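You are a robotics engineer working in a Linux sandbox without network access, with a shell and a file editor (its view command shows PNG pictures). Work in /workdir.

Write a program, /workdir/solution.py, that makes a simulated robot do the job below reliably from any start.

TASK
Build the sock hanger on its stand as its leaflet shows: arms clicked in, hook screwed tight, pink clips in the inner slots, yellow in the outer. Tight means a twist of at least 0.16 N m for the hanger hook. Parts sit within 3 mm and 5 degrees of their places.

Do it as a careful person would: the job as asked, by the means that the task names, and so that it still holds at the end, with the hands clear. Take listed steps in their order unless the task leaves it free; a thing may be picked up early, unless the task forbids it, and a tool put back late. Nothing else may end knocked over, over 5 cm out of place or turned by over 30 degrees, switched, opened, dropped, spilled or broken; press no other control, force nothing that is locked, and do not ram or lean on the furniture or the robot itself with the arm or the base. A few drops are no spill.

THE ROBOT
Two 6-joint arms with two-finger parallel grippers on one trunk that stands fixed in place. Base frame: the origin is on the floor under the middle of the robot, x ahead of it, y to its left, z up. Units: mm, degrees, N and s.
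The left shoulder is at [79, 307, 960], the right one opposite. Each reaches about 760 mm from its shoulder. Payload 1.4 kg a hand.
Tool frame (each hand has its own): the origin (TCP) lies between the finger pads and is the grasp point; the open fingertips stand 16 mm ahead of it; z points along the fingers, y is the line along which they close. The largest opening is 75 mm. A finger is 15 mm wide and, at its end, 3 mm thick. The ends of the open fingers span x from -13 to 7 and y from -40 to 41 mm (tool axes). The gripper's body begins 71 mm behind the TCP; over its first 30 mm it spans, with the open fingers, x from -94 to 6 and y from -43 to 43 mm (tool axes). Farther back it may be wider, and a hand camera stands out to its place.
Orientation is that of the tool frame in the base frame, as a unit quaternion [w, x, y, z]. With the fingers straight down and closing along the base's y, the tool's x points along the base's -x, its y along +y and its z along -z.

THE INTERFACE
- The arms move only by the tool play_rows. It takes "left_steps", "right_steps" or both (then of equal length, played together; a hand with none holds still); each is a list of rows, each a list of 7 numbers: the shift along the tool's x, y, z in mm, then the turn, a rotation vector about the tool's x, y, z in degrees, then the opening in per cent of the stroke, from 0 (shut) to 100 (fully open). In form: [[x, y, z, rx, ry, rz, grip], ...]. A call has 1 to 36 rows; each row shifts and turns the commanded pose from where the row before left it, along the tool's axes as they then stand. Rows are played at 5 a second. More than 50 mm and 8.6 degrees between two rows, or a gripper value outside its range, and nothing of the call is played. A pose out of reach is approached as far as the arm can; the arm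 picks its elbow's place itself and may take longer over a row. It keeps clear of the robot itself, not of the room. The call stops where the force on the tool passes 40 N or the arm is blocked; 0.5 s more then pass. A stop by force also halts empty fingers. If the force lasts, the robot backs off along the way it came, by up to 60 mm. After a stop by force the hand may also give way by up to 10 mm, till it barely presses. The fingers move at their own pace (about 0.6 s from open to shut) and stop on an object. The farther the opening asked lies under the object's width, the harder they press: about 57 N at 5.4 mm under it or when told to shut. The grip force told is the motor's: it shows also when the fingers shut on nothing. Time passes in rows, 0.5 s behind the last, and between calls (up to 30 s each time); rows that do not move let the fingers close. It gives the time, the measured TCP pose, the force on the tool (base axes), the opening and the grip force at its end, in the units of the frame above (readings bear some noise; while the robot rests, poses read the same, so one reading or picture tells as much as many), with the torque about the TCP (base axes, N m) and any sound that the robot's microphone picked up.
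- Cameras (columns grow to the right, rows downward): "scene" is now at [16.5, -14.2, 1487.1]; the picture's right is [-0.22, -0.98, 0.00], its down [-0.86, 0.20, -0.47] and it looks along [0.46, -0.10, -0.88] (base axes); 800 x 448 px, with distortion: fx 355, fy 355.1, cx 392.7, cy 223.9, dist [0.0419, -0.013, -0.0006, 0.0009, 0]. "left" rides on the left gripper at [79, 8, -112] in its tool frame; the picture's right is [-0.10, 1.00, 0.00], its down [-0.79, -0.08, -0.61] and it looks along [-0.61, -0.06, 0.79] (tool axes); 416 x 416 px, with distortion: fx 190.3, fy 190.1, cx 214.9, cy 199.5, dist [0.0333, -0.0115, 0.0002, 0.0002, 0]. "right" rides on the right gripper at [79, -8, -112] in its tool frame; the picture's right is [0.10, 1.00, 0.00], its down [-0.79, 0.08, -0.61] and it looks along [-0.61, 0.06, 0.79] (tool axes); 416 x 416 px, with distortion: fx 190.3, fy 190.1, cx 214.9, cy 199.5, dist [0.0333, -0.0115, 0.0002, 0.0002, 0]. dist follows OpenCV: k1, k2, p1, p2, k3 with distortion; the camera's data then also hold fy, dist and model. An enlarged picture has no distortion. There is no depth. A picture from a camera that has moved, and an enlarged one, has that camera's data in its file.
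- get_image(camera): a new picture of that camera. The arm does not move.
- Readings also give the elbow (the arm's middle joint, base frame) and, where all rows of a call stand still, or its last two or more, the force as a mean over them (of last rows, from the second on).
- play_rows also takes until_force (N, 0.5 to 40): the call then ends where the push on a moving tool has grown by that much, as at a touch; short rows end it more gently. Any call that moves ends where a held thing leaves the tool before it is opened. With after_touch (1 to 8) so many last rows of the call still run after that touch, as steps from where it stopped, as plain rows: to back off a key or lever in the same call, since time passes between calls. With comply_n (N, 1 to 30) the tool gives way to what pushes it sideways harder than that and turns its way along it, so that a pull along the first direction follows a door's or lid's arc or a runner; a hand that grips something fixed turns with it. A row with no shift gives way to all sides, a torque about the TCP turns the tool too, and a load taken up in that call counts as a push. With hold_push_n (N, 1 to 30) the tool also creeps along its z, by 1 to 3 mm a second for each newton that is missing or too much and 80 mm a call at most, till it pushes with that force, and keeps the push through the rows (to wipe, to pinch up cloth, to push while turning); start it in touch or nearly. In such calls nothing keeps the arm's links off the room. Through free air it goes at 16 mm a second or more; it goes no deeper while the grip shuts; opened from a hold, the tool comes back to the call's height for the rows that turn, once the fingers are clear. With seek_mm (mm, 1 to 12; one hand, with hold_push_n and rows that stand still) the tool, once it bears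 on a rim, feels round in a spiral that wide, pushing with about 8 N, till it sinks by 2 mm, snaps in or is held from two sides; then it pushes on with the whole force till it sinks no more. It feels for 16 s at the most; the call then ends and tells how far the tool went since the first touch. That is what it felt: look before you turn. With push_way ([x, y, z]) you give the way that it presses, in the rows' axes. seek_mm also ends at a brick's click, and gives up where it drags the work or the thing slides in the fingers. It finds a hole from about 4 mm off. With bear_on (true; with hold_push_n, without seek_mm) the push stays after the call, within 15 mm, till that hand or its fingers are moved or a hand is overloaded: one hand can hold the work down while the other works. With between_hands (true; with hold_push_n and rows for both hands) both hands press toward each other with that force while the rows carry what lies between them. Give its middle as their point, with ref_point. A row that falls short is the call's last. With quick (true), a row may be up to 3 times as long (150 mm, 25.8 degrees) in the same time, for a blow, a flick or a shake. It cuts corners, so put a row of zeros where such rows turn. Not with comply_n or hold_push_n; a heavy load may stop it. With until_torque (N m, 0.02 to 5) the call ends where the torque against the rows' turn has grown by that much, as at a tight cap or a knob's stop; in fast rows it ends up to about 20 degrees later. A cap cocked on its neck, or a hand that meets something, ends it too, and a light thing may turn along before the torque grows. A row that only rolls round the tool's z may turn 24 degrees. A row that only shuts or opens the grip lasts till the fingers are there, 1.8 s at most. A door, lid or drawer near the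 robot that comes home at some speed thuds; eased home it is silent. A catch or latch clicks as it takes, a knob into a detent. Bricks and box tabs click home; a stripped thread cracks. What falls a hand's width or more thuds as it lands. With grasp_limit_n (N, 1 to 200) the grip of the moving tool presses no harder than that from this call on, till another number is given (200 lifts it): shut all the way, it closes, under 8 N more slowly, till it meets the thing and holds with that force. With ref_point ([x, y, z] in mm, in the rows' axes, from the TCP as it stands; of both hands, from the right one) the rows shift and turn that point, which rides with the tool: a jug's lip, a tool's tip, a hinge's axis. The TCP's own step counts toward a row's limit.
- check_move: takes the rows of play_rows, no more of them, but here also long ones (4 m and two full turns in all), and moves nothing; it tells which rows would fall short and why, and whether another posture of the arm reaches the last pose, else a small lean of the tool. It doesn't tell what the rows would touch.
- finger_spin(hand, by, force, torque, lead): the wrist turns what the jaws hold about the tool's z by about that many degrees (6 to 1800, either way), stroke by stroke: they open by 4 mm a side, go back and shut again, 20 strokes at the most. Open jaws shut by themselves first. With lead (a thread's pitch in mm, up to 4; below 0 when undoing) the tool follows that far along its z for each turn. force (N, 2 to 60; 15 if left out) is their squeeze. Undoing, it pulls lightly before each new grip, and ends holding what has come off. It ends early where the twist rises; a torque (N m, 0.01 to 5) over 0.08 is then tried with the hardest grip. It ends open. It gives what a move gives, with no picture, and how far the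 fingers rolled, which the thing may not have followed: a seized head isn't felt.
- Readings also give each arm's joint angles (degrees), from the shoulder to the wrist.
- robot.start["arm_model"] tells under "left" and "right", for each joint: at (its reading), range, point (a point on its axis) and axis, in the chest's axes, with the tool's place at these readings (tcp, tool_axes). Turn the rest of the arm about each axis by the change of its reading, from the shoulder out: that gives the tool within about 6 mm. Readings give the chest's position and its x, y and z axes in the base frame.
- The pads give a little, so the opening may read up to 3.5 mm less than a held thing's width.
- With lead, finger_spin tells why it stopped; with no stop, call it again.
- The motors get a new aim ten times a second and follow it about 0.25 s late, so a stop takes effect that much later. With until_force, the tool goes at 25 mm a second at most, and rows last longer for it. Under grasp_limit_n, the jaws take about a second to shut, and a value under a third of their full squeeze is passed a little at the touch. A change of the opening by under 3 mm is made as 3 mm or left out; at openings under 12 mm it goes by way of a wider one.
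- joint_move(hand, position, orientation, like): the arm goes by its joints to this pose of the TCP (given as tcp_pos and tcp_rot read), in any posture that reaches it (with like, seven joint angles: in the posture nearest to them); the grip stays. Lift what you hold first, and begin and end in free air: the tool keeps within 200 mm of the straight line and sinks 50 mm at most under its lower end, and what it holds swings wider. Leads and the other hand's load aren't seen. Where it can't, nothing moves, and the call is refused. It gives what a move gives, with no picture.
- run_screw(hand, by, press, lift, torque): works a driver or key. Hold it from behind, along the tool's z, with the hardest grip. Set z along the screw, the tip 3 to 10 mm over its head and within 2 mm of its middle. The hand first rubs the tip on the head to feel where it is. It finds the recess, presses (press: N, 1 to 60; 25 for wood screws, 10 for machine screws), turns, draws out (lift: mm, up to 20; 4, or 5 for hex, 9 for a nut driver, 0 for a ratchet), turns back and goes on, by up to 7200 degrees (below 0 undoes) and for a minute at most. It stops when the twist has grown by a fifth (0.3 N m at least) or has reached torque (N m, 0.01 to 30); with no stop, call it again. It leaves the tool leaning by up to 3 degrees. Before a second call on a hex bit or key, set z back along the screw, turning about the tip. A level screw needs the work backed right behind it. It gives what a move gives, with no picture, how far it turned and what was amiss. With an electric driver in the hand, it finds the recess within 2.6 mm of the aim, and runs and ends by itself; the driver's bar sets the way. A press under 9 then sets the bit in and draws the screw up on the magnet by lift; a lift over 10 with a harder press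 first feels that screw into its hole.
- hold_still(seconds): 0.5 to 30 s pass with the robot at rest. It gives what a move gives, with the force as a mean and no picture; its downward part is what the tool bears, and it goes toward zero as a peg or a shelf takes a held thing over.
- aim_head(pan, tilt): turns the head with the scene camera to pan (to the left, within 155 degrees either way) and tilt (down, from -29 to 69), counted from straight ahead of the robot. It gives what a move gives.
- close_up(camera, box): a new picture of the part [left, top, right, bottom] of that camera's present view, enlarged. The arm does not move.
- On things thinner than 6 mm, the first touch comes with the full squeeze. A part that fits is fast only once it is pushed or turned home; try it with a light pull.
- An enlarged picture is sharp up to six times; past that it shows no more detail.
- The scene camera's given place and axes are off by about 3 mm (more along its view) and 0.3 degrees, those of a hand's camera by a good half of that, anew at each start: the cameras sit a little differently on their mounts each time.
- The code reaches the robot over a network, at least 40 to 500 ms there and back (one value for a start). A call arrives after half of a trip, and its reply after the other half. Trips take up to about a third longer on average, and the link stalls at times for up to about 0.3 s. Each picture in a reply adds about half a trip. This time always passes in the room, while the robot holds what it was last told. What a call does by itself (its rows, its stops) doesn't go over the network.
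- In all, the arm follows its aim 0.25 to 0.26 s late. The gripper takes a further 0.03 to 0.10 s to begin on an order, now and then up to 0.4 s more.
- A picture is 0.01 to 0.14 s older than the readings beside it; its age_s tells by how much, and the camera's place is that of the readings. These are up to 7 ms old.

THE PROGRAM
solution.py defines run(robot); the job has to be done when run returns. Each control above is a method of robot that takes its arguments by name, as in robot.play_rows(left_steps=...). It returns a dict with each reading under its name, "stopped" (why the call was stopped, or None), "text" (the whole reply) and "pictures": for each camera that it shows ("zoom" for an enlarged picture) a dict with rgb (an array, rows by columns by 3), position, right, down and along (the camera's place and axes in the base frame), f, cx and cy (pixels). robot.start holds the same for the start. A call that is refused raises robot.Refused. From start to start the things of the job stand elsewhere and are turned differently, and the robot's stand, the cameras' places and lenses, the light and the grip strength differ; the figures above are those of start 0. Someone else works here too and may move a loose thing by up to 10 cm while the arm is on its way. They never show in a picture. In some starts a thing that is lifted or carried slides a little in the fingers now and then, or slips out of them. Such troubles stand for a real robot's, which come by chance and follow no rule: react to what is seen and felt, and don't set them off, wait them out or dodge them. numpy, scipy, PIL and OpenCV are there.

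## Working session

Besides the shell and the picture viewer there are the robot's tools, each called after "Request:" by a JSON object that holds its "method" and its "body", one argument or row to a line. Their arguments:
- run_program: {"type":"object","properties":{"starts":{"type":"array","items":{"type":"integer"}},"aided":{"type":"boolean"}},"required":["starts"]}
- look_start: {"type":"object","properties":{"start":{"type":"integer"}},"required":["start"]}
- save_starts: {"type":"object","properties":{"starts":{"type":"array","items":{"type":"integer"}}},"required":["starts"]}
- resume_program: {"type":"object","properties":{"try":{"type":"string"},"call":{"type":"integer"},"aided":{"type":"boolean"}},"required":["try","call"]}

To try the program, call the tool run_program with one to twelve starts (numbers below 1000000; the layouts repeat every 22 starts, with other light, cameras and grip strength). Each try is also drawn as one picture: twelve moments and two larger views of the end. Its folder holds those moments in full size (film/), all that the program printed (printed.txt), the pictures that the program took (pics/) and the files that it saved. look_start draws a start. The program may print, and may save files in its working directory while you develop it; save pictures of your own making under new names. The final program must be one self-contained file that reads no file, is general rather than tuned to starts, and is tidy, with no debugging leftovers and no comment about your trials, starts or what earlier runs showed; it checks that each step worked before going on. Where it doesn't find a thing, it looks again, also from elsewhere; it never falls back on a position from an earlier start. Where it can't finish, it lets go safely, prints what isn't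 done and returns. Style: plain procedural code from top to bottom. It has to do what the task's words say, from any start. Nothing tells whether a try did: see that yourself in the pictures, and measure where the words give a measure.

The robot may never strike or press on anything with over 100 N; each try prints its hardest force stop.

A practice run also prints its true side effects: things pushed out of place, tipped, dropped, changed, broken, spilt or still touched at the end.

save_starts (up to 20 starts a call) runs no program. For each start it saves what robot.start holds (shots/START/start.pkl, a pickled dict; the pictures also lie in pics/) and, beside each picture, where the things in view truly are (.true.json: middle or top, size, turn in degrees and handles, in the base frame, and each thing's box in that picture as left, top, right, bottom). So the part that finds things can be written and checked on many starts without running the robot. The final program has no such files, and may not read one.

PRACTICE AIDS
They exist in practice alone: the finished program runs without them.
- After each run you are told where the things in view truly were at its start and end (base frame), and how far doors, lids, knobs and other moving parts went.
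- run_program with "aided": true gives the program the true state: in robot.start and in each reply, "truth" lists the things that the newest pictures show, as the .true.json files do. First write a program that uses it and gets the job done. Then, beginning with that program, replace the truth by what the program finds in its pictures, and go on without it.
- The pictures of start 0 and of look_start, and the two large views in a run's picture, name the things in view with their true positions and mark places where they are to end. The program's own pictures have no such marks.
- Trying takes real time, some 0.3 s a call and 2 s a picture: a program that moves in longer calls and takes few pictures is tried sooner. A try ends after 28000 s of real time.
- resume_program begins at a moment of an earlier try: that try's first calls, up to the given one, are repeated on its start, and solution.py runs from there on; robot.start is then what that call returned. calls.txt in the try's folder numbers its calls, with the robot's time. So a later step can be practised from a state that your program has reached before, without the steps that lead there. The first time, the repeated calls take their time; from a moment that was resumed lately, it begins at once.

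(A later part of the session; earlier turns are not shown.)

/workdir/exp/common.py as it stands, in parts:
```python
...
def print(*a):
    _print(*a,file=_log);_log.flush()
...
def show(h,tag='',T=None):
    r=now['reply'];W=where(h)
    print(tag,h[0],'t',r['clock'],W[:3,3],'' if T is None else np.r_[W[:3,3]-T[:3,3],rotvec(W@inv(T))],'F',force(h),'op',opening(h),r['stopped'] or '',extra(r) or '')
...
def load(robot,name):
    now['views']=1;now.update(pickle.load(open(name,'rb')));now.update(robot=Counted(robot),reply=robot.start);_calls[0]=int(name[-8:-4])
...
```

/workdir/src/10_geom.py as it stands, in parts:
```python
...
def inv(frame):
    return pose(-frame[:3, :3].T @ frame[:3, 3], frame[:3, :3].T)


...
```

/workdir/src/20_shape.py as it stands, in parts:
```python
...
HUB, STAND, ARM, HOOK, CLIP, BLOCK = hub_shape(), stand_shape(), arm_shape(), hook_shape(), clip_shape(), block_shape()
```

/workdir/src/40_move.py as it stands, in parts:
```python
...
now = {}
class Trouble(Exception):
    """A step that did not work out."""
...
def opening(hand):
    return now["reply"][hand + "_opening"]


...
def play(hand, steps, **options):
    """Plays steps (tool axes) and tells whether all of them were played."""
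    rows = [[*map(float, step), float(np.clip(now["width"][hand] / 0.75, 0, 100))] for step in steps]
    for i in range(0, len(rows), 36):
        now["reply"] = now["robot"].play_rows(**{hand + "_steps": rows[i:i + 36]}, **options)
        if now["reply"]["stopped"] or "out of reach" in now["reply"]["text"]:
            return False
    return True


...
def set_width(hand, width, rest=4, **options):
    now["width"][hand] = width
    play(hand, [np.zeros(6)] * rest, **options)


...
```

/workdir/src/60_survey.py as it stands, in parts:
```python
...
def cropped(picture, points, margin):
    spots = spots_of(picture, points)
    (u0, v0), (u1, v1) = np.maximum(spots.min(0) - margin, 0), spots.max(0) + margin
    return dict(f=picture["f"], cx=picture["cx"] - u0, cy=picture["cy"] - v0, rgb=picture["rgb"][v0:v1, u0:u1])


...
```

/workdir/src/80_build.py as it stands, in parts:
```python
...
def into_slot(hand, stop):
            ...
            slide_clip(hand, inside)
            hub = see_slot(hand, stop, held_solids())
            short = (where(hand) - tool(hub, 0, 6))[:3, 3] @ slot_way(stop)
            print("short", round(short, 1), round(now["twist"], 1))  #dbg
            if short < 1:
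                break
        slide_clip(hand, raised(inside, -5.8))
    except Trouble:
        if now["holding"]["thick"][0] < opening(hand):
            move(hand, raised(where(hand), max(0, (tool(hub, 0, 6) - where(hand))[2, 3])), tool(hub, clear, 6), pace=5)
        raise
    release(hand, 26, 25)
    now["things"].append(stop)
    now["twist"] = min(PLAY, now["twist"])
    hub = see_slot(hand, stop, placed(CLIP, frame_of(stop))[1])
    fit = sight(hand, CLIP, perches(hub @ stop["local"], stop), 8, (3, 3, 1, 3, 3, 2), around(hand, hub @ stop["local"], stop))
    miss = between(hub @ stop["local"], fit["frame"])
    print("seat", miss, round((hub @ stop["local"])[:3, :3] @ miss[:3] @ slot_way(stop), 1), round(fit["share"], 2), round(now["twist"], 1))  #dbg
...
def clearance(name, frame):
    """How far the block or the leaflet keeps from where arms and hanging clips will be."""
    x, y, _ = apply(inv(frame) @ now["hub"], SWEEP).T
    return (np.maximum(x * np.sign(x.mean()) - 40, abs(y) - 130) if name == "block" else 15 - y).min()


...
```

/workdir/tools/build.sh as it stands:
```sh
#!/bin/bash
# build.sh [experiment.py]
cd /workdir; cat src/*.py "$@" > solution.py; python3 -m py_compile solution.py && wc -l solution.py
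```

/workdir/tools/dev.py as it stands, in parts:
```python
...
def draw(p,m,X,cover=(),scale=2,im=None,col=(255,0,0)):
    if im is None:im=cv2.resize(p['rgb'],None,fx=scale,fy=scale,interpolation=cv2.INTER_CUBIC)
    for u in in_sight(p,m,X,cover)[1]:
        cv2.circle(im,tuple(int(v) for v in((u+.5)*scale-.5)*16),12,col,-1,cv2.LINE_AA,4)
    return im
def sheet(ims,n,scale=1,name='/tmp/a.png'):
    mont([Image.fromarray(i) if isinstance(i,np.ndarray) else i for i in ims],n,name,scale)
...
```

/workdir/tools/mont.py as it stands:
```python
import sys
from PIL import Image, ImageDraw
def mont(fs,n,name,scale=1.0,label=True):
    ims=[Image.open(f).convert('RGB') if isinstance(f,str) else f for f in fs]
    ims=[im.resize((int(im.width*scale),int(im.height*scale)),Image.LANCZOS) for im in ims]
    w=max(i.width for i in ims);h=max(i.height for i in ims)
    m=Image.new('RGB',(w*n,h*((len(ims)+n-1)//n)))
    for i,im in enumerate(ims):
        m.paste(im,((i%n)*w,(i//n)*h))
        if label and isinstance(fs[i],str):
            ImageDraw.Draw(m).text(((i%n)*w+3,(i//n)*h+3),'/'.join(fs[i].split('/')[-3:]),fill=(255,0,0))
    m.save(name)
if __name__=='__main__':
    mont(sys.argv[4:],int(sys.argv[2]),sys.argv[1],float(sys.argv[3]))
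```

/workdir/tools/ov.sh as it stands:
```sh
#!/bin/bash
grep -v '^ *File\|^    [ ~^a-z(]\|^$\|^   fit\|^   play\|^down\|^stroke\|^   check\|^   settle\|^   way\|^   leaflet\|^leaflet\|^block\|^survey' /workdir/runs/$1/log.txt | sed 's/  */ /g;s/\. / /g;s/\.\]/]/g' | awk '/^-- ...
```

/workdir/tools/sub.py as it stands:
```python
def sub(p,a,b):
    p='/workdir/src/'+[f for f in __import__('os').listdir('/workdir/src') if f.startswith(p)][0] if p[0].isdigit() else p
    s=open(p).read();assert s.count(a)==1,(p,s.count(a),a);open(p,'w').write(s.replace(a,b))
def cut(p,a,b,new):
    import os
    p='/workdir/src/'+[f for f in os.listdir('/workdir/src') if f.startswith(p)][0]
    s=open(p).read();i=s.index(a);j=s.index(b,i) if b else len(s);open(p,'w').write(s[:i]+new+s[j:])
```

```bash
cd /workdir; cat > /tmp/e3.py <<'E'
exec(open('/workdir/tools/sub.py').read())
sub('40','''        if now["reply"]["stopped"] or "out of''','''        if "left the tool" in str(now["reply"]["stopped"]):
            now["holding"] = None
            raise Trouble("a part slipped out of the %s hand" % hand)
        if now["reply"]["stopped"] or "out of''')
sub('80','''        if now["holding"]["thick"][0] < opening(hand):
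''','''        if now["holding"]:
''')
E
python3 /tmp/e3.py; cat > exp/drop.py <<'E'
import random,sys
SETBACKS,MOVES=40,100
_rng=random.Random();_drop=dict(phase=None,n={},last=0)
DROP=dict(arm=(0.4,3),hook=(0.5,1),pink=(0.25,1),yellow=(0.25,1))
_pick=pick
def pick(thing,*a):
    k=thing['kind'];p,n=DROP[k];_drop['phase']=None
    _rng.seed(int(now['hub'][0,3]*1000)+_calls[0])
    if _drop['n'].get(k,0)<n and _drop['last']<1 and not thing.get('fallen') and _rng.random()<p:
        _drop['phase']=_rng.choice(['lift','travel','travel','place']);_drop['kind']=k
    else:_drop['last']=0
    return _pick(thing,*a)
_play2=play
def play(hand,steps,**o):
    names=[sys._getframe(i).f_code.co_name for i in (1,2)]
    ph=_drop['phase']
    if ph and now['width'][hand]==0 and opening(hand)>3 and (ph=='lift' and names[1]=='<genexpr>' and _rng.random()<0.5 or ph!='place' and names[1]=='travel' or names[0]=='move' and names[1] in('slide_clip','into_pocket','onto_stud') and (names[1]!='slide_clip' or _rng.random()<0.5)):
        _drop['phase']=None;i=int(len(steps)*_rng.random()**(1 if ph=='place' else 1.5));k=_drop['kind'];_drop['n'][k]=_drop['n'].get(k,0)+1;_drop['last']+=1
        rows=[[*map(float,s),(opening(hand)+10)/0.75 if j>=i else 0] for j,s in enumerate(list(steps[:i+1])+[np.zeros(6)]*3)][-36:]
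        now['reply']=now['robot'].play_rows(**{hand+'_steps':rows})
        if ph=='place':now['width'][hand]=opening(hand)
        else:set_width(hand,0)
        show(hand,'DROP '+ph);now['slack'][hand]=np.zeros(6);now['holding']=None;raise Trouble('forced '+k+' '+ph)
    return _play2(hand,steps,**o)
E
tools/build.sh exp/common.py exp/drop.py
```

```text
2268 solution.py
```

Request:
{"method": "run_program", "body": {
  "starts": [0,4,6,9,12,13,15,16]
}}

```text
start 0: the program ran to its end; ended at 758 s after 414 calls; force stops 0; side effects: none; picture: runs/041_start0/film.png
truly, at the start (base frame, mm): hanger arm middle [307.0, 125.0, 738.0], turned -85.0 degrees; pink hanger clip middle [352.0, -205.0, 769.0], turned -112.0 degrees; yellow hanger clip middle [336.0, -246.0, 769.0], turned -112.0 degrees; hanger arm middle [355.0, 129.0, 738.0], turned -85.0 degrees; pink hanger clip middle [377.0, -262.0, 769.0], turned -112.0 degrees; yellow hanger clip middle [393.0, -221.0, 769.0], turned -112.0 degrees; hanger arm middle [402.0, 134.0, 738.0], turned -85.0 degrees; pink hanger clip middle [434.0, -237.0, 769.0], turned -112.0 degrees; yellow hanger clip middle [418.0, -278.0, 769.0], turned -112.0 degrees; hanger arm middle [450.0, 138.0, 738.0], turned -85.0 degrees; pink hanger clip middle [459.0, -294.0, 769.0], turned -112.0 degrees; yellow hanger clip middle [475.0, -253.0, 769.0], turned -112.0 degrees; hanger arm middle [498.0, 143.0, 738.0], turned -85.0 degrees; pink hanger clip middle [516.0, -270.0, 769.0], turned -112.0 degrees; yellow hanger clip middle [500.0, -311.0, 769.0], turned -112.0 degrees; hanger arm middle [546.0, 147.0, 738.0], turned -85.0 degrees
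truly, at the end (base frame, mm): hanger arm middle [363.0, -61.0, 726.0], turned -124.0 degrees; pink hanger clip middle [352.0, -205.0, 769.0], turned -112.0 degrees; yellow hanger clip middle [336.0, -246.0, 769.0], turned -112.0 degrees; hanger arm middle [355.0, 129.0, 738.0], turned -85.0 degrees; pink hanger clip middle [377.0, -262.0, 769.0], turned -112.0 degrees; yellow hanger clip middle [393.0, -221.0, 769.0], turned -112.0 degrees; hanger arm middle [402.0, 134.0, 738.0], turned -85.0 degrees; pink hanger clip middle [434.0, -237.0, 769.0], turned -112.0 degrees; yellow hanger clip middle [418.0, -278.0, 769.0], turned -112.0 degrees; hanger arm middle [342.0, 22.0, 726.0], turned 30.0 degrees; pink hanger clip middle [459.0, -294.0, 769.0], turned -112.0 degrees; yellow hanger clip middle [475.0, -253.0, 769.0], turned -112.0 degrees; hanger arm middle [498.0, 143.0, 738.0], turned -85.0 degrees; pink hanger clip middle [516.0, -270.0, 769.0], turned -112.0 degrees; yellow hanger clip middle [500.0, -311.0, 769.0], turned -112.0 degrees; hanger arm middle [652.0, -28.0, 726.0], turned 64.0 degrees
['Setback: forced arm travel', 'Setback: forced arm place', "hand's camera does not make out the hub", 'right hand met something on its way', 'part sits so in the fingers that its place', 'arm part is not where it was seen', 'fingers did not get the arm part', 'fingers did not get the arm part', 'Not done: 6 arm part(s) not in place, 1 hook']
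calls 414 real 869 built 0

start 4: the program ran to its end; ended at 1719 s after 619 calls; force stops 0; side effects: none; picture: runs/041_start4/film.png
truly, at the start (base frame, mm): hanger arm middle [309.0, 266.0, 738.0], turned -102.0 degrees; pink hanger clip middle [278.0, -187.0, 769.0], turned -89.0 degrees; yellow hanger clip middle [279.0, -231.0, 769.0], turned -89.0 degrees; hanger arm middle [356.0, 256.0, 738.0], turned -102.0 degrees; pink hanger clip middle [323.0, -230.0, 769.0], turned -89.0 degrees; yellow hanger clip middle [322.0, -186.0, 769.0], turned -89.0 degrees; hanger arm middle [403.0, 246.0, 738.0], turned -102.0 degrees; pink hanger clip middle [366.0, -185.0, 769.0], turned -89.0 degrees; yellow hanger clip middle [367.0, -229.0, 769.0], turned -89.0 degrees; hanger arm middle [450.0, 236.0, 738.0], turned -102.0 degrees; pink hanger clip middle [411.0, -228.0, 769.0], turned -89.0 degrees; yellow hanger clip middle [410.0, -184.0, 769.0], turned -89.0 degrees; hanger arm middle [497.0, 226.0, 738.0], turned -102.0 degrees; pink hanger clip middle [454.0, -183.0, 769.0], turned -89.0 degrees; yellow hanger clip middle [455.0, -227.0, 769.0], turned -89.0 degrees; hanger arm middle [544.0, 216.0, 738.0], turned -102.0 degrees
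truly, at the end (base frame, mm): hanger arm middle [506.0, 55.0, 810.0], turned 90.0 degrees; pink hanger clip middle [278.0, -187.0, 769.0], turned -89.0 degrees; yellow hanger clip middle [279.0, -231.0, 769.0], turned -89.0 degrees; hanger arm middle [551.0, 4.0, 776.0], turned 30.0 degrees; pink hanger clip middle [323.0, -230.0, 769.0], turned -89.0 degrees; yellow hanger clip middle [322.0, -186.0, 769.0], turned -89.0 degrees; hanger arm middle [394.0, 272.0, 738.0], turned -130.0 degrees; pink hanger clip middle [366.0, -185.0, 769.0], turned -89.0 degrees; yellow hanger clip middle [367.0, -229.0, 769.0], turned -89.0 degrees; hanger arm middle [381.0, 127.0, 730.0], turned 163.0 degrees; pink hanger clip middle [411.0, -228.0, 769.0], turned -89.0 degrees; yellow hanger clip middle [410.0, -184.0, 769.0], turned -89.0 degrees; hanger arm middle [439.0, -58.0, 810.0], turned -149.0 degrees; pink hanger clip middle [454.0, -183.0, 769.0], turned -89.0 degrees; yellow hanger clip middle [455.0, -227.0, 769.0], turned -89.0 degrees; hanger arm middle [569.0, -60.0, 810.0], turned -30.0 degrees
['Setback: forced arm place', 'arm part is not where it was seen', 'arm part is not where it was seen', 'arm part is not where it was seen', 'Setback: forced arm travel', 'arm part is not where it was seen', 'arm part is not where it was seen', 'arm part is not where it was seen', 'Not done: 3 arm part(s) not in place, 1 hook']
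calls 619 real 2278 built 3

start 6: the program ran to its end; ended at 2056 s after 1301 calls; force stops 0; side effects: none; picture: runs/041_start6/film.png
truly, at the start (base frame, mm): hanger arm middle [256.0, 144.0, 738.0], turned -107.0 degrees; pink hanger clip middle [345.0, -268.0, 769.0], turned -99.0 degrees; yellow hanger clip middle [339.0, -312.0, 769.0], turned -99.0 degrees; hanger arm middle [302.0, 130.0, 738.0], turned -107.0 degrees; pink hanger clip middle [382.0, -318.0, 769.0], turned -99.0 degrees; yellow hanger clip middle [389.0, -275.0, 769.0], turned -99.0 degrees; hanger arm middle [426.0, 278.0, 726.0], turned 170.0 degrees; pink hanger clip middle [432.0, -282.0, 769.0], turned -99.0 degrees; yellow hanger clip middle [426.0, -325.0, 769.0], turned -99.0 degrees; hanger arm middle [393.0, 102.0, 738.0], turned -107.0 degrees; pink hanger clip middle [469.0, -332.0, 769.0], turned -99.0 degrees; yellow hanger clip middle [476.0, -288.0, 769.0], turned -99.0 degrees; hanger arm middle [439.0, 88.0, 738.0], turned -107.0 degrees; pink hanger clip middle [519.0, -295.0, 769.0], turned -99.0 degrees; yellow hanger clip middle [512.0, -339.0, 769.0], turned -99.0 degrees; hanger arm middle [485.0, 73.0, 738.0], turned -107.0 degrees
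truly, at the end (base frame, mm): hanger arm middle [440.0, -31.0, 810.0], turned 150.0 degrees; pink hanger clip middle [505.0, 6.0, 788.0], turned -89.0 degrees; yellow hanger clip middle [506.0, -195.0, 788.0], turned -90.0 degrees; hanger arm middle [504.0, -145.0, 810.0], turned -90.0 degrees; pink hanger clip middle [506.0, -146.0, 788.0], turned -91.0 degrees; yellow hanger clip middle [612.0, -7.0, 788.0], turned -150.0 degrees; hanger arm middle [571.0, -33.0, 810.0], turned 30.0 degrees; pink hanger clip middle [571.0, -31.0, 788.0], turned -150.0 degrees; yellow hanger clip middle [396.0, -8.0, 788.0], turned -28.0 degrees; hanger arm middle [439.0, -106.0, 810.0], turned -150.0 degrees; pink hanger clip middle [440.0, -33.0, 788.0], turned 149.0 degrees; yellow hanger clip middle [397.0, -132.0, 788.0], turned 30.0 degrees; hanger arm middle [570.0, -109.0, 810.0], turned -30.0 degrees; pink hanger clip middle [440.0, -108.0, 788.0], turned -149.0 degrees; yellow hanger clip middle [614.0, -131.0, 788.0], turned -31.0 degrees; hanger arm middle [506.0, 6.0, 810.0], turned 90.0 degrees
['Setback: forced arm travel', 'Setback: forced arm travel', 'Setback: forced arm travel', 'right hand stopped on its way: None', 'Setback: forced pink travel', 'pink part is not where it was seen', 'pink part is not where it was seen', 'The sock hanger is built.']
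calls 1301 real 2046 built 19

start 9: the program ran to its end; ended at 1937 s after 1252 calls; force stops 0; side effects: none; picture: runs/041_start9/film.png
truly, at the start (base frame, mm): hanger arm middle [294.0, 11.0, 738.0], turned -75.0 degrees; pink hanger clip middle [345.0, -304.0, 769.0], turned -68.0 degrees; yellow hanger clip middle [362.0, -344.0, 769.0], turned -68.0 degrees; hanger arm middle [341.0, 24.0, 738.0], turned -75.0 degrees; pink hanger clip middle [402.0, -328.0, 769.0], turned -68.0 degrees; yellow hanger clip middle [386.0, -287.0, 769.0], turned -68.0 degrees; hanger arm middle [387.0, 36.0, 738.0], turned -75.0 degrees; pink hanger clip middle [427.0, -271.0, 769.0], turned -68.0 degrees; yellow hanger clip middle [443.0, -312.0, 769.0], turned -68.0 degrees; hanger arm middle [433.0, 49.0, 738.0], turned -75.0 degrees; pink hanger clip middle [484.0, -295.0, 769.0], turned -68.0 degrees; yellow hanger clip middle [468.0, -254.0, 769.0], turned -68.0 degrees; hanger arm middle [480.0, 61.0, 738.0], turned -75.0 degrees; pink hanger clip middle [509.0, -238.0, 769.0], turned -68.0 degrees; yellow hanger clip middle [525.0, -279.0, 769.0], turned -68.0 degrees; hanger arm middle [526.0, 73.0, 738.0], turned -75.0 degrees
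truly, at the end (base frame, mm): hanger arm middle [554.0, -145.0, 810.0], turned -90.0 degrees; pink hanger clip middle [621.0, -107.0, 788.0], turned -32.0 degrees; yellow hanger clip middle [560.0, -194.0, 790.0], turned -88.0 degrees; hanger arm middle [490.0, -31.0, 810.0], turned 150.0 degrees; pink hanger clip middle [555.0, 7.0, 788.0], turned -91.0 degrees; yellow hanger clip middle [447.0, -8.0, 788.0], turned -30.0 degrees; hanger arm middle [620.0, -109.0, 810.0], turned -30.0 degrees; pink hanger clip middle [622.0, -32.0, 788.0], turned 31.0 degrees; yellow hanger clip middle [664.0, -132.0, 788.0], turned -32.0 degrees; hanger arm middle [621.0, -34.0, 810.0], turned 30.0 degrees; pink hanger clip middle [490.0, -108.0, 788.0], turned 29.0 degrees; yellow hanger clip middle [556.0, 55.0, 788.0], turned -90.0 degrees; hanger arm middle [489.0, -107.0, 810.0], turned -150.0 degrees; pink hanger clip middle [490.0, -33.0, 788.0], turned -30.0 degrees; yellow hanger clip middle [665.0, -8.0, 788.0], turned 32.0 degrees; hanger arm middle [557.0, 6.0, 810.0], turned 90.0 degrees
['Setback: forced arm travel', 'arm part is not where it was seen', 'Setback: forced arm travel', 'Setback: forced hook travel', 'Setback: forced pink travel', 'Setback: forced yellow place', 'yellow part is not seen in the fingers', 'The sock hanger is built.']
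calls 1252 real 1847 built 19

start 12: the program ran to its end; ended at 2880 s after 1825 calls; force stops 0; side effects: none; picture: runs/041_start12/film.png
truly, at the start (base frame, mm): hanger arm middle [479.0, 199.0, 738.0], turned -151.0 degrees; pink hanger clip middle [321.0, -64.0, 769.0], turned -140.0 degrees; yellow hanger clip middle [287.0, -92.0, 769.0], turned -140.0 degrees; hanger arm middle [593.0, 243.0, 726.0], turned -68.0 degrees; pink hanger clip middle [316.0, -126.0, 769.0], turned -140.0 degrees; yellow hanger clip middle [349.0, -98.0, 769.0], turned -140.0 degrees; hanger arm middle [525.0, 115.0, 738.0], turned -151.0 degrees; pink hanger clip middle [378.0, -131.0, 769.0], turned -140.0 degrees; yellow hanger clip middle [344.0, -160.0, 769.0], turned -140.0 degrees; hanger arm middle [548.0, 72.0, 738.0], turned -151.0 degrees; pink hanger clip middle [372.0, -193.0, 769.0], turned -140.0 degrees; yellow hanger clip middle [406.0, -165.0, 769.0], turned -140.0 degrees; hanger arm middle [571.0, 30.0, 738.0], turned -151.0 degrees; pink hanger clip middle [434.0, -199.0, 769.0], turned -140.0 degrees; yellow hanger clip middle [401.0, -227.0, 769.0], turned -140.0 degrees; hanger arm middle [593.0, -12.0, 738.0], turned -151.0 degrees
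truly, at the end (base frame, mm): hanger arm middle [470.0, -180.0, 810.0], turned -130.0 degrees; pink hanger clip middle [569.0, -65.0, 788.0], turned -128.0 degrees; yellow hanger clip middle [397.0, -102.0, 788.0], turned 170.0 degrees; hanger arm middle [496.0, -52.0, 810.0], turned 109.0 degrees; pink hanger clip middle [495.0, -52.0, 788.0], turned 107.0 degrees; yellow hanger clip middle [478.0, -6.0, 788.0], turned -71.0 degrees; hanger arm middle [446.0, -108.0, 810.0], turned 169.0 degrees; pink hanger clip middle [594.0, -140.0, 788.0], turned 164.0 degrees; yellow hanger clip middle [562.0, -242.0, 788.0], turned 109.0 degrees; hanger arm middle [569.0, -66.0, 810.0], turned 52.0 degrees; pink hanger clip middle [445.0, -110.0, 788.0], turned -11.0 degrees; yellow hanger clip middle [600.0, -28.0, 788.0], turned -128.0 degrees; hanger arm middle [594.0, -139.0, 810.0], turned -11.0 degrees; pink hanger clip middle [544.0, -196.0, 788.0], turned -71.0 degrees; yellow hanger clip middle [579.0, -220.0, 726.0], turned 178.0 degrees; hanger arm middle [544.0, -195.0, 810.0], turned -70.0 degrees
['Setback: forced arm travel', 'Setback: forced arm place', 'arm part is not where it was seen', 'Setback: forced arm place', 'arm part is not where it was seen', 'Setback: an arm does not enter its pocket', 'arm part is not where it was seen', 'Setback: forced pink lift', 'Setback: forced yellow lift', 'Setback: no way was found to bring the next', 'Setback: no way was found to bring the next', 'Setback: no way was found to bring the next', 'Setback: no way was found to bring the next', 'Setback: no way was found to bring the next', 'Setback: no way was found to bring the next', 'Setback: no way was found to bring the next', 'Setback: no way was found to bring the next',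 'Not done: 1 yellow part(s) not in place, an']
calls 1825 real 3005 built 18

start 13: the program ran to its end; ended at 2405 s after 1261 calls; force stops 0; side effects: none; picture: runs/041_start13/film.png
truly, at the start (base frame, mm): hanger arm middle [291.0, 173.0, 738.0], turned -72.0 degrees; pink hanger clip middle [350.0, -193.0, 769.0], turned -87.0 degrees; yellow hanger clip middle [352.0, -237.0, 769.0], turned -87.0 degrees; hanger arm middle [337.0, 188.0, 738.0], turned -72.0 degrees; pink hanger clip middle [396.0, -235.0, 769.0], turned -87.0 degrees; yellow hanger clip middle [394.0, -191.0, 769.0], turned -87.0 degrees; hanger arm middle [382.0, 204.0, 738.0], turned -72.0 degrees; pink hanger clip middle [437.0, -188.0, 769.0], turned -87.0 degrees; yellow hanger clip middle [440.0, -232.0, 769.0], turned -87.0 degrees; hanger arm middle [428.0, 219.0, 738.0], turned -72.0 degrees; pink hanger clip middle [484.0, -230.0, 769.0], turned -87.0 degrees; yellow hanger clip middle [481.0, -186.0, 769.0], turned -87.0 degrees; hanger arm middle [473.0, 234.0, 738.0], turned -72.0 degrees; pink hanger clip middle [525.0, -183.0, 769.0], turned -87.0 degrees; yellow hanger clip middle [528.0, -227.0, 769.0], turned -87.0 degrees; hanger arm middle [519.0, 249.0, 738.0], turned -72.0 degrees
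truly, at the end (base frame, mm): hanger arm middle [437.0, 63.0, 810.0], turned 155.0 degrees; pink hanger clip middle [498.0, 105.0, 788.0], turned -86.0 degrees; yellow hanger clip middle [518.0, 98.0, 726.0], turned -99.0 degrees; hanger arm middle [573.0, -3.0, 810.0], turned -24.0 degrees; pink hanger clip middle [567.0, 73.0, 788.0], turned -146.0 degrees; yellow hanger clip middle [608.0, 101.0, 788.0], turned -150.0 degrees; hanger arm middle [498.0, 105.0, 810.0], turned 97.0 degrees; pink hanger clip middle [442.0, -13.0, 788.0], turned -146.0 degrees; yellow hanger clip middle [491.0, 154.0, 788.0], turned -83.0 degrees; hanger arm middle [442.0, -13.0, 810.0], turned -145.0 degrees; pink hanger clip middle [510.0, -46.0, 788.0], turned -88.0 degrees; yellow hanger clip middle [517.0, -95.0, 788.0], turned -86.0 degrees; hanger arm middle [567.0, 72.0, 810.0], turned 35.0 degrees; pink hanger clip middle [437.0, 63.0, 788.0], turned -26.0 degrees; yellow hanger clip middle [392.0, 81.0, 788.0], turned -25.0 degrees; hanger arm middle [510.0, -46.0, 810.0], turned -85.0 degrees
['Setback: forced arm travel', 'Setback: forced arm place', 'Setback: forced pink lift', 'Setback: a clip is not seen in its slot', 'Setback: forced yellow place', 'Setback: no way was found to bring the next', 'Setback: no way was found to bring the next', 'Setback: no way was found to bring the next', 'Setback: no way was found to bring the next', 'Setback: no way was found to bring the next', 'Setback: no way was found to bring the next', 'Setback: no way was found to bring the next', 'Setback: no way was found to bring the next', 'Not done: 1 yellow part(s) not in place']
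calls 1261 real 2369 built 18

start 15: the program ran to its end; ended at 2354 s after 1111 calls; force stops 0; side effects: none; picture: runs/041_start15/film.png
truly, at the start (base frame, mm): hanger arm middle [344.0, 163.0, 738.0], turned -86.0 degrees; pink hanger clip middle [448.0, -228.0, 769.0], turned -83.0 degrees; yellow hanger clip middle [453.0, -271.0, 769.0], turned -83.0 degrees; hanger arm middle [392.0, 167.0, 738.0], turned -86.0 degrees; pink hanger clip middle [497.0, -266.0, 769.0], turned -83.0 degrees; yellow hanger clip middle [492.0, -222.0, 769.0], turned -83.0 degrees; hanger arm middle [440.0, 171.0, 738.0], turned -86.0 degrees; pink hanger clip middle [536.0, -217.0, 769.0], turned -83.0 degrees; yellow hanger clip middle [541.0, -261.0, 769.0], turned -83.0 degrees; hanger arm middle [446.0, 0.0, 726.0], turned -78.0 degrees; pink hanger clip middle [584.0, -256.0, 769.0], turned -83.0 degrees; yellow hanger clip middle [579.0, -212.0, 769.0], turned -83.0 degrees; hanger arm middle [536.0, 178.0, 738.0], turned -86.0 degrees; pink hanger clip middle [623.0, -207.0, 769.0], turned -83.0 degrees; yellow hanger clip middle [628.0, -251.0, 769.0], turned -83.0 degrees; hanger arm middle [584.0, 181.0, 738.0], turned -86.0 degrees
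truly, at the end (base frame, mm): hanger arm middle [561.0, -146.0, 810.0], turned -84.0 degrees; pink hanger clip middle [617.0, -25.0, 788.0], turned -144.0 degrees; yellow hanger clip middle [463.0, -301.0, 769.0], turned -77.0 degrees; hanger arm middle [487.0, -37.0, 810.0], turned 155.0 degrees; pink hanger clip middle [487.0, -39.0, 788.0], turned -24.0 degrees; yellow hanger clip middle [496.0, -248.0, 769.0], turned -77.0 degrees; hanger arm middle [623.0, -103.0, 810.0], turned -24.0 degrees; pink hanger clip middle [548.0, 5.0, 788.0], turned -84.0 degrees; yellow hanger clip middle [549.0, -281.0, 769.0], turned -77.0 degrees; hanger arm middle [617.0, -27.0, 810.0], turned 36.0 degrees; pink hanger clip middle [570.0, 23.0, 764.0], turned -83.0 degrees; yellow hanger clip middle [582.0, -229.0, 769.0], turned -77.0 degrees; hanger arm middle [550.0, 5.0, 810.0], turned 95.0 degrees; pink hanger clip middle [625.0, -101.0, 788.0], turned -25.0 degrees; yellow hanger clip middle [635.0, -262.0, 769.0], turned -77.0 degrees; hanger arm middle [493.0, -113.0, 810.0], turned -144.0 degrees
['Setback: forced arm travel', 'Setback: forced arm travel', 'Setback: forced arm travel', 'Setback: forced hook travel', 'Setback: forced pink travel', 'Setback: no way was found to bring the next', 'Setback: no way was found to bring the next', 'Setback: no way was found to bring the next', 'Setback: no way was found to bring the next', 'Setback: no way was found to bring the next', 'Setback: no way was found to bring the next', 'Setback: no way was found to bring the next', 'Setback: no way was found to bring the next', 'Not done: 1 pink part(s) not in place, 6 yel']
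calls 1111 real 2362 built 12

start 16: the program ran to its end; ended at 3093 s after 1796 calls; force stops 0; side effects: none; picture: runs/041_start16/film.png
truly, at the start (base frame, mm): hanger arm middle [316.0, 43.0, 738.0], turned -71.0 degrees; pink hanger clip middle [434.0, -304.0, 769.0], turned -60.0 degrees; yellow hanger clip middle [456.0, -342.0, 769.0], turned -60.0 degrees; hanger arm middle [361.0, 59.0, 738.0], turned -71.0 degrees; pink hanger clip middle [494.0, -320.0, 769.0], turned -60.0 degrees; yellow hanger clip middle [472.0, -282.0, 769.0], turned -60.0 degrees; hanger arm middle [407.0, 74.0, 738.0], turned -71.0 degrees; pink hanger clip middle [510.0, -260.0, 769.0], turned -60.0 degrees; yellow hanger clip middle [532.0, -298.0, 769.0], turned -60.0 degrees; hanger arm middle [452.0, 90.0, 738.0], turned -71.0 degrees; pink hanger clip middle [570.0, -276.0, 769.0], turned -60.0 degrees; yellow hanger clip middle [548.0, -238.0, 769.0], turned -60.0 degrees; hanger arm middle [497.0, 106.0, 738.0], turned -71.0 degrees; pink hanger clip middle [587.0, -216.0, 769.0], turned -60.0 degrees; yellow hanger clip middle [608.0, -254.0, 769.0], turned -60.0 degrees; hanger arm middle [543.0, 122.0, 738.0], turned -71.0 degrees
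truly, at the end (base frame, mm): hanger arm middle [561.0, -146.0, 810.0], turned -84.0 degrees; pink hanger clip middle [624.0, -103.0, 788.0], turned -27.0 degrees; yellow hanger clip middle [669.0, -123.0, 788.0], turned -27.0 degrees; hanger arm middle [549.0, 5.0, 810.0], turned 96.0 degrees; pink hanger clip middle [617.0, -26.0, 788.0], turned -145.0 degrees; yellow hanger clip middle [454.0, -143.0, 788.0], turned -146.0 degrees; hanger arm middle [487.0, -37.0, 810.0], turned 155.0 degrees; pink hanger clip middle [563.0, -146.0, 788.0], turned 94.0 degrees; yellow hanger clip middle [657.0, 3.0, 788.0], turned -144.0 degrees; hanger arm middle [623.0, -103.0, 810.0], turned -25.0 degrees; pink hanger clip middle [549.0, 6.0, 788.0], turned -84.0 degrees; yellow hanger clip middle [542.0, 55.0, 788.0], turned -83.0 degrees; hanger arm middle [493.0, -113.0, 810.0], turned -144.0 degrees; pink hanger clip middle [485.0, -39.0, 788.0], turned -24.0 degrees; yellow hanger clip middle [442.0, -19.0, 788.0], turned -24.0 degrees; hanger arm middle [617.0, -27.0, 810.0], turned 36.0 degrees
['yellow part is not where it was seen', 'Setback: forced arm travel', 'Setback: forced arm travel', 'Setback: forced arm place', 'Setback: forced hook lift', 'fingers did not get the hook part', 'Setback: no way was found to bring the next', 'Setback: forced pink lift', 'Setback: forced yellow travel', 'yellow part is not where it was seen', 'yellow part is not where it was seen', 'Setback: no way was found to bring the next', 'yellow part is not where it was seen', 'Setback: no way was found to bring the next', 'Setback: no way was found to bring the next', 'Setback: no way was found to bring the next', 'Not done: 1 yellow part(s) not in place']
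calls 1796 real 3443 built 18
```

```bash
cd /workdir; sed -i 's/SETBACK/Setback/' tools/*.sh; for s in 12 13 16; do echo == $s; grep "^seat\|^[0-9.]* \(pink\|yellow\)" runs/041_start$s/log.txt | sed 's/  */ /g;s/\. / /g' | cut -c1-100 | awk '/^seat/{print p, $0;next}{p=$2" "$3" "$7" "$9$10$11" "$12" "$13}'; done
```

```text
== 12
pink hole left slot('pink',0) -60 60 seat [-0.4 -0.01 0.43 -2.09 0.99 0.13] -0.0 0.86 5.3
pink hole 799.] ->slot('pink', 5) 60 seat [-0.11 -0.04 0.95 0.64 -0.72 -0.82] -0.0 0.91 7.0
pink hole 801.] ->slot('pink', 3) 47 seat [ 0.17 0.32 1.56 -0.23 0.22 0 ] -0.3 0.95 4.5
pink hole 800.] ->slot('pink', 2) 74 seat [ 0.74 -1.01 0.61 -0.89 -0.23 -0.13] -1.0 0.88 4.6
pink hole 799.] ->slot('pink', 1) 20 seat [-1.19 2.14 0.37 0.82 0.14 0.38] -2.1 0.9 4.7
pink hole 800.] ->slot('pink', 4) 41 seat [ 0.7 0.54 0.55 -0.66 -0.57 0.07] -0.5 0.87 6.5
yellow hole 800.] ->slot('yellow', 0) 1 seat [ 0.37 0.81 0.9 1.94 1.59 -0.3 ] -0.8 0.84 6.7
yellow hole 800.] ->slot('yellow', 5) 47 seat [-0.15 0.82 -0.04 -0.92 1.31 -0.25] -0.8 0.85 6.2
yellow hole 801.] ->slot('yellow', 1) 46 seat [0.66 0.46 0.47 0.47 0.8 0.04] -0.5 0.91 5.0
pink table left slot('pink',2) -101 65 seat [ 0.51 0.55 0.51 1.17 0.05 -0.74] 0.5 0.95 6.8
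yellow hole 800.] ->slot('yellow', 1) 46 seat [ 0.64 0.64 0.46 0.55 0.64 -0.05] -0.7 0.83 5.4
yellow hole 799.] ->slot('yellow', 2) 85 seat [ 0.34 0.06 0.03 -0.93 -0.42 0.81] 0.1 0.87 5.0
yellow table right slot('yellow',4) via 50 seat [ 2.83 -0 1.38 -0.76 6.51 1.41] 2.4 0.75 6.0
yellow slot 820.] ->slot('yellow', 4) 61 seat [ 1.12 0.04 0.78 -0.09 -1.54 -1.32] -0.0 0.86 5.4
== 13
pink hole 800.] ->slot('pink', 0) -81 seat [-0.6 1.35 0.72 0.72 -0.57 0.39] -1.3 0.89 5.0
pink hole 800.] ->slot('pink', 5) 65 seat [ 0.49 0.32 1.16 0.58 0.1 -0.24] 0.3 0.89 4.9
pink hole 799.] ->slot('pink', 1) -70 seat [-0.02 0.89 1.2 0.56 -1.5 -0.13] -0.9 0.92 5.3
pink hole 800.] ->slot('pink', 2) 55 seat [-0.53 1.31 0.91 1.2 0.08 0.62] -1.3 0.88 4.4
pink hole 800.] ->slot('pink', 4) 75 seat [-0.01 -0.52 1.67 -0.65 -0.27 -2.67] -0.5 0.95 4.9
pink hole 799.] ->slot('pink', 3) 30 seat [-0.29 -0.75 1.09 0.27 0.11 0.03] -0.7 0.96 5.7
yellow hole 800.] ->slot('yellow', 0) -65 seat [-0.44 1.29 0.59 1.32 -0.47 0 ] -1.3 0.87 5.5
yellow hole 800.] ->slot('yellow', 5) 31 seat [-0.29 -1 0.24 1.52 -1.45 -0.36] -1.0 0.89 6.5
yellow hole 800.] ->slot('yellow', 1) -78 seat [-3.03 0.09 6.46 1.28 1.72 1.32] -0.1 0.27 3.3
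yellow hole 801.] ->slot('yellow', 1) -38 seat [ 1.97 2.11 1.09 0.92 -1.19 1.68] -2.1 0.87 5.6
yellow slot left slot('yellow',4) -24 40 seat [-0.59 -0.39 0.85 1.3 -0.95 0.1 ] -0.4 0.88 6.3
yellow hole 801.] ->slot('yellow', 1) -34 seat [ 1.65 2.33 1.05 0.93 -1.1 1.34] -2.4 0.91 5.4
yellow slot left slot('yellow',1) 31 25 seat [ 0.33 -0.77 1.24 -1.78 -0.64 -1.39] -0.8 0.93 5.2
yellow hole 800.] ->slot('yellow', 2) 30 seat [-0.66 1.02 0.68 1.03 -0.98 0.86] -1.0 0.84 4.8
== 16
pink hole 799.] ->slot('pink', 3) via seat [ 0.7 -0.19 1.43 0.18 -0.26 0.1 ] -0.5 0.94 5.8
pink slot 818.] ->slot('pink', 0) -69 seat [ 0.04 -0.41 0.5 -1.88 0.94 1.18] -0.4 0.84 5.5
pink hole 799.] ->slot('pink', 5) 55 seat [ 0.52 0.8 0.37 -1.26 0.33 -0.35] -0.8 0.89 5.9
pink hole 800.] ->slot('pink', 1) 4 seat [ 0.63 0.98 0.84 1.64 -0 0.85] -1.0 0.9 4.0
pink hole 800.] ->slot('pink', 3) 54 seat [ 0.59 -1.26 2.04 7.67 -1.17 2.01] 1.3 0.9 5.2
pink slot 821.] ->slot('pink', 4) 20 seat [-0.26 0.47 0.85 -1.18 -0.14 -2.23] -0.5 0.92 6.0
pink hole 801.] ->slot('pink', 3) 91 seat [-1.22 0.55 0.32 1.3 -0.89 -0.11] -0.5 0.82 5.1
pink hole 800.] ->slot('pink', 2) 40 seat [ 0.25 0.73 0.54 1.4 -0.14 1.44] -0.7 0.9 4.6
yellow hole 800.] ->slot('yellow', 2) via seat [ 1.04 -0.87 1.79 -1.88 -0.33 0.21] -1.4 0.9 4.7
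yellow slot left slot('yellow',0) -56 65 seat [-0.36 -0.24 0.45 -0.61 0.11 0.45] -0.2 0.85 6.1
yellow hole 799.] ->slot('yellow', 5) 16 seat [ 0.39 0.22 0.56 -1.3 1.73 -1.17] -0.2 0.89 6.0
yellow hole 800.] ->slot('yellow', 1) 16 seat [-0.03 -2.05 1.6 -2.35 -0.3 -0.02] -2.1 0.83 3.9
yellow hole 799.] ->slot('yellow', 3) -36 seat [ 0.43 -0.04 1.44 -1.59 -0.46 -1.73] 0.1 0.94 6.1
yellow hole 800.] ->slot('yellow', 2) 66 seat [ 0.4 -2.05 1.48 -1.45 0.01 0.67] -2.1 0.85 4.5
```

```bash
cd /workdir; n=$(grep -n "DROP place" runs/041_start9/log.txt | tail -1 | cut -d: -f1); sed -n "$((n-8)),$((n+90))p" runs/041_start9/log.txt | grep -v "check ('\(arm\|pink\|hook\)\|^   leaflet\|^leaflet\|^block\|lying\|^   way" | sed 's/  */ /g;s/\. / /g' | cut -c1-170
```

```text
1576.9 yellow hole [ 552 -225 802.] right -> slot ('yellow', 1) 21 45 [0.2, 0.0, 0.0, 0.0]
 fit 282 find r 0.82 274 [-1.97 -0.29 -1.13 0.28 -1.08 0 ]
 fit 283 find r 0.8 276 [ 0.31 -1.13 -0.7 0.48 0.18 0 ]
 fit 284 in_hand r 0.82 347 [ 0.52 -0.33 0.49 0.44 -0.69 -0.02]
 fit 285 in_hand r 0.84 348 [ 0.05 -0.06 -0.1 0.07 0.21 -0.02]
 fit 286 see_slot r 0.93 276 [-0.42 -0.87 1.08 -1.14 0.14 -0.51]
DROP place r t 1604.5 [568.71 48.55 865.23] F [-0.5 0 1.8] op 21.4 ['heard: thud']
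Setback: forced yellow place
 check ('yellow', 0) 0.91 275 [-1.76 0.74 1.43 -0.29 -0.65 3.26]
 check ('yellow', 5) 0.85 185 [-2.02 -0.9 1.55 0.31 -0.39 0.21]
survey [('yellow', [680.0, 64.0, 726.0], 91)] 3 built 15 twist 5.4
1616.2 fetch yellow [680 64 726.] 91 left 6.7 -> [499 223 728.] 91 [ 1 5 -52.] [-0.26 -0.78] [-0.26 -0.78]
 fit 287 find l 0.8 345 [ 0.48 0.28 -0.15 -2.67 0.69 -1.27]
 fit 288 find l 0.79 291 [-3.08 -0.61 0.1 0.01 -0.04 -0.29]
 fit 289 in_hand l 0.27 194 [ 2.35 -1.62 -0.83 -0.65 -2.05 -0 ]
 fit 290 in_hand l 0.45 190 [ 1.65 -26.65 -11.14 32.06 -0.51 -0.12]
Setback: the yellow part is not seen in the fingers
 check ('yellow', 0) 0.92 275 [-1.77 0.75 1.44 -0.28 -0.64 3.29]
 check ('yellow', 5) 0.85 185 [-2.02 -0.89 1.55 0.35 -0.38 -0.22]
survey [('yellow', [321.0, -262.0, 727.0], 91)] 3 built 15 twist 5.4
--- call 1079 real 1575
1680.4 yellow hole [ 471 -258 801.] right -> slot ('yellow', 1) 0 50 [0.4, 0.0, 0.0, 0.0]
 fit 291 find r 0.83 274 [-0.14 0.9 -0.39 -0.33 1.09 -0.01]
 fit 292 find r 0.69 188 [ 0.39 -2.14 -0.29 -1.28 -0.13 0 ]
 fit 293 in_hand r 0.77 290 [-0.2 2.12 -0.89 1.4 -0.15 0.02]
 fit 294 in_hand r 0.8 291 [ 0.04 0.89 -0.57 -0.19 0.08 0.02]
 fit 295 see_slot r 0.88 348 [ 0.49 -0.78 0.96 -1.07 0.05 0.18]
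 fit 296 in_hand r 0.9 161 [-0.07 -0.34 0.89 -0.62 0.02 -0.01]
 fit 297 see_slot r 0.89 339 [ 1.39 -0.42 0.54 0.04 0.08 0.15]
 fit 298 see_slot r 0.88 342 [ 1.1 -1.19 1.77 -0.07 0.01 0.21]
 fit 299 see_slot r 0.89 333 [ 1.85 -0.83 1.67 -0.19 -0.02 -0.12]
short -2.6 5.3
 fit 300 see_slot r 0.91 312 [ 1.25 -1.12 1.43 0.02 0.01 0.19]
 fit 301 into_slot r 0.88 299 [ 0.05 -0.56 0.99 -0.94 -0.05 -0.4 ]
seat [ 0.05 -0.56 0.99 -0.94 -0.05 -0.4 ] -0.6 0.88 5.1
--- call 1112 real 1620
1733.5 yellow hole [ 366 -349 800.] right -> slot ('yellow', 4) -35 25 [0.0, 0.0, 0.0]
 fit 302 find r 0.8 298 [-0.32 2.75 -1.34 -1.67 1.72 -0.06]
 fit 303 find r 0.78 300 [-0.88 -0.15 0.84 0.49 -0.31 -0 ]
 fit 304 in_hand r 0.84 336 [ 0.69 1.38 1.44 0.43 -0.24 0.05]
 fit 305 in_hand r 0.77 336 [ 0.14 0.22 -0.25 -0.26 0.18 0.04]
 fit 306 see_slot r 0.93 346 [-0.36 0.23 -1.11 0.42 -0.37 0.23]
 fit 307 in_hand r 0.8 336 [ 0.11 0.18 -0.14 -0 0.05 -0.03]
 fit 308 see_slot r 0.91 290 [ 0.18 1.46 -0.19 0.41 -0.2 -0.2 ]
 fit 309 see_slot r 0.92 297 [ 1.21 2.05 -0.92 0.58 0.03 -0.42]
 fit 310 see_slot r 0.89 330 [ 1.69 2.03 -0.93 0.81 -0.36 -0.13]
short -0.3 6.6
 fit 311 see_slot r 0.91 338 [ 1.71 2.19 -0.11 0.87 -0.35 -0.79]
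 fit 312 into_slot r 0.93 290 [ 0.05 0.43 0.83 -1.47 1.1 -1.12]
seat [ 0.05 0.43 0.83 -1.47 1.1 -1.12] -0.4 0.93 5.8
--- call 1145 real 1667
1776.6 yellow hole [ 390 -292 800.] right -> slot ('yellow', 2) 16 25 [0.0, 0.0]
```

```bash
cd /workdir; grep -n "yellow', 0\|^seat\|straighten\|^short" runs/041_start9/log.txt | sed 's/  */ /g;s/\. / /g' | cut -c1-150 | tail -32; ls runs/041_start9/pano* | tail -3
```

```text
450:short 1.4 8.4
452:short 1.3 9.1
455:seat [ 0.61 1.43 1.73 1.08 -0.23 -0.29] 1.4 0.91 8.0
469:short -1.7 5.3
472:seat [ 0.45 0.68 0.81 1.72 -0.03 -0.93] -0.7 0.9 5.4
486:short -0.1 6.5
489:seat [ 0.7 -0.01 1.48 1.18 -0.22 -0.98] 0.0 0.91 6.6
529:short -1.6 5.7
532:seat [ 0.24 -1.15 1.25 -0.64 1.57 -0.52] -1.2 0.91 4.8
546:short -1.2 6.2
549:seat [-0.27 -0.85 1.65 0.81 1.26 2.44] -0.8 0.82 4.9
583:short -2.9 5.2
586:seat [-0.05 1.03 0.91 1.22 -1.19 -0.15] -1.0 0.87 4.5
588:1465.8 yellow slot [447 -20 818.] left -> slot ('yellow', 0) -50 65 [2.8, 0.1, 0.0, 0.0, 0.0, 1.2]
602:short -4.7 4.7
605:seat [-0.65 0.32 0.4 -2.57 0.01 1.81] 0.3 0.91 4.3
622:short 0.7 6.7
625:seat [-0.55 -0.32 0.73 1.5 -1.83 -0.96] -0.3 0.9 5.8
651: check ('yellow', 0) 0.91 275 [-1.76 0.74 1.43 -0.29 -0.65 3.26]
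681: check ('yellow', 0) 0.92 275 [-1.77 0.75 1.44 -0.28 -0.64 3.29]
702:short -2.6 5.3
705:seat [ 0.05 -0.56 0.99 -0.94 -0.05 -0.4 ] -0.6 0.88 5.1
719:short -0.3 6.6
722:seat [ 0.05 0.43 0.83 -1.47 1.1 -1.12] -0.4 0.93 5.8
737:short -1.9 5.4
740:seat [ 0.59 -0.59 0.9 -1.6 1.61 0.62] -0.6 0.87 4.7
754:short 0.1 6.4
757:seat [ 0.43 -0.37 1.05 1.05 0.09 -0.77] -0.4 0.92 5.8
772: check ('yellow', 0) 0.93 273 [-1.78 0.94 1.48 -0.27 -0.73 3.09]
785:straighten 6.033795759613685
787:straighten 0.315165569079438
802: check ('yellow', 0) 0.9 272 [-2.12 0.43 1.54 -0.15 -0.79 3.01]
runs/041_start9/pano1079.jpg
runs/041_start9/pano1231.jpg
runs/041_start9/pano1252.jpg
```

View /workdir/runs/041_start9/film.png

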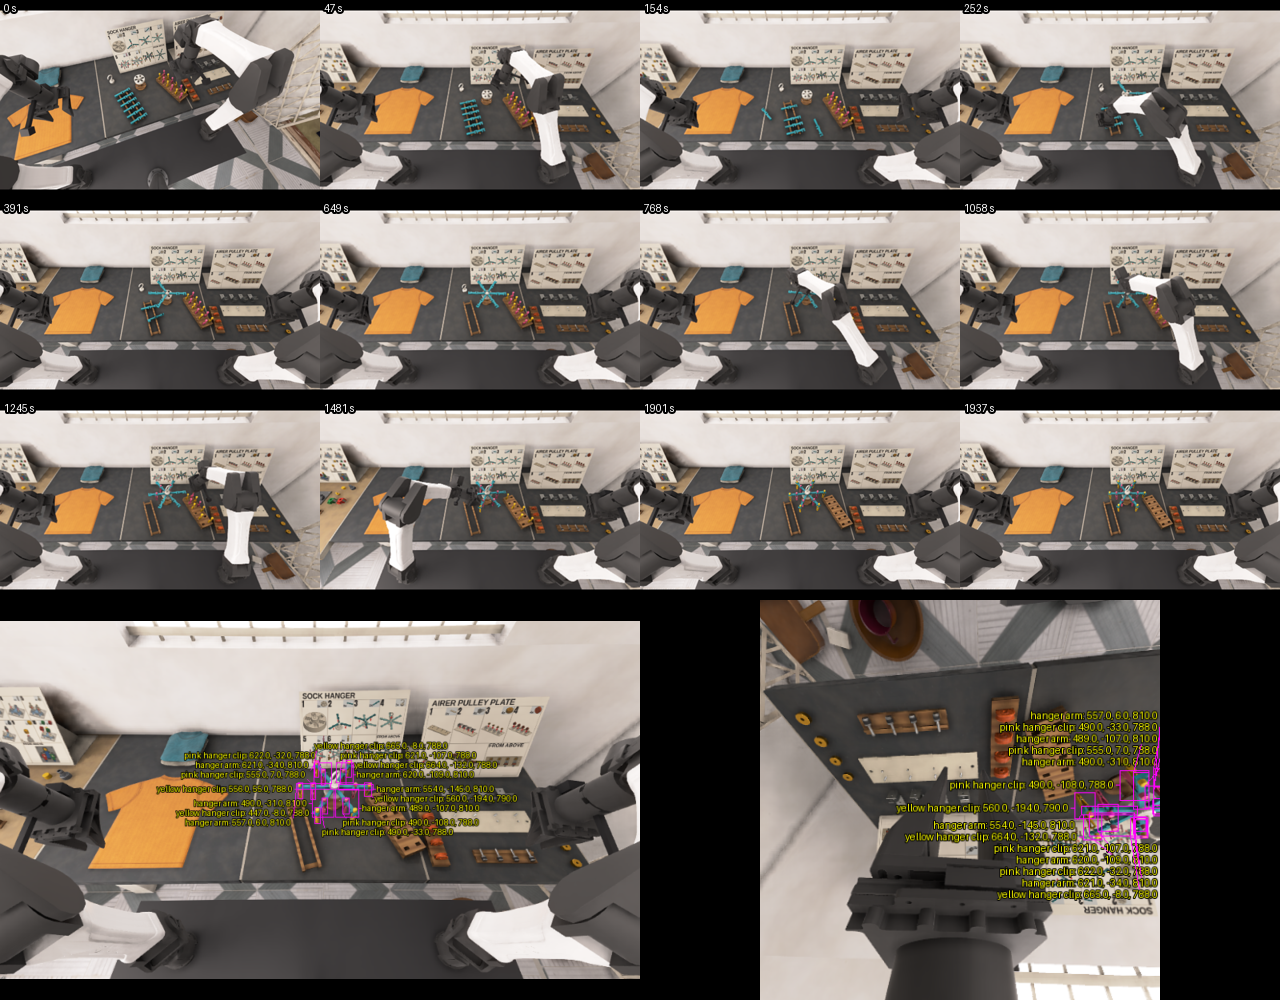

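```bash
cd /workdir; grep -n "^block\|pushed" runs/041_start9/log.txt | sed 's/  */ /g;s/\. / /g' | cut -c1-150 | uniq -f1 | tail -22; tail -28 runs/041_start9/log.txt | grep "check ('y\|block" | sed 's/  */ /g'; python3 - <<'E'
exec(open('/workdir/tools/dev.py').read())
now.update(pickle.load(open('runs/041_start9/sv1252.pkl','rb')))
p=dict(now['pano'],rgb=cv2.imread('runs/041_start9/pano1252.jpg')[:,:,::-1].copy())
c=cropped(p,np.array([[555,-190,780]]),170)
im=cv2.resize(c['rgb'],None,fx=3,fy=3,interpolation=cv2.INTER_CUBIC)
sheet([im,draw(c,BLOCK,inv(p['eye'])@now['block'],(),3)],2,0.75)
print(now['block'],now['hub'],clearance('block',now['block']))
E
```

```text
12:block -6.7 [0 0 0.]
203:block -6.8 [0 0 0.]
568:block -6.9 [0 0 0.]
658:block -7.0 [0 0 0.]
782:block -6.4 [0 0 0.]
 check ('yellow', 0) 0.9 272 [-2.12 0.43 1.54 -0.15 -0.79 3.01]
 check ('yellow', 5) 0.92 213 [-1.9 -1.31 1.54 0.15 -0.62 3.28]
 check ('yellow', 1) 0.92 264 [-1.5 0.77 1.01 -1.01 -0.25 0.4 ]
 check ('yellow', 4) 0.51 263 [ 0.87 0.56 0.79 0.32 0.78 -0.23]
 check ('yellow', 2) 0.87 283 [ 0.31 0.32 0.27 -0.68 0.61 0.12]
 check ('yellow', 3) 0.87 291 [ 0.37 -1.28 0.52 0.58 0.66 0.12]
 lying scene block [488 168] 0.4 0.97 [ 461. -288. 720.] [-0.02 -0.02 1. ]
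[[  -0.38   -0.92   -0.02  461.8 ]
 [   0.92   -0.38    0.01 -288.25]
 [  -0.02   -0.02    1.    718.92]
 [   0.      0.      0.      1.  ]] [[  0.87  -0.5    0.   560.4 ]
 [  0.5    0.87   0.   -73.17]
 [  0.     0.     1.   809.5 ]
 [  0.     0.     0.     1.  ]] -6.447102253018343
```

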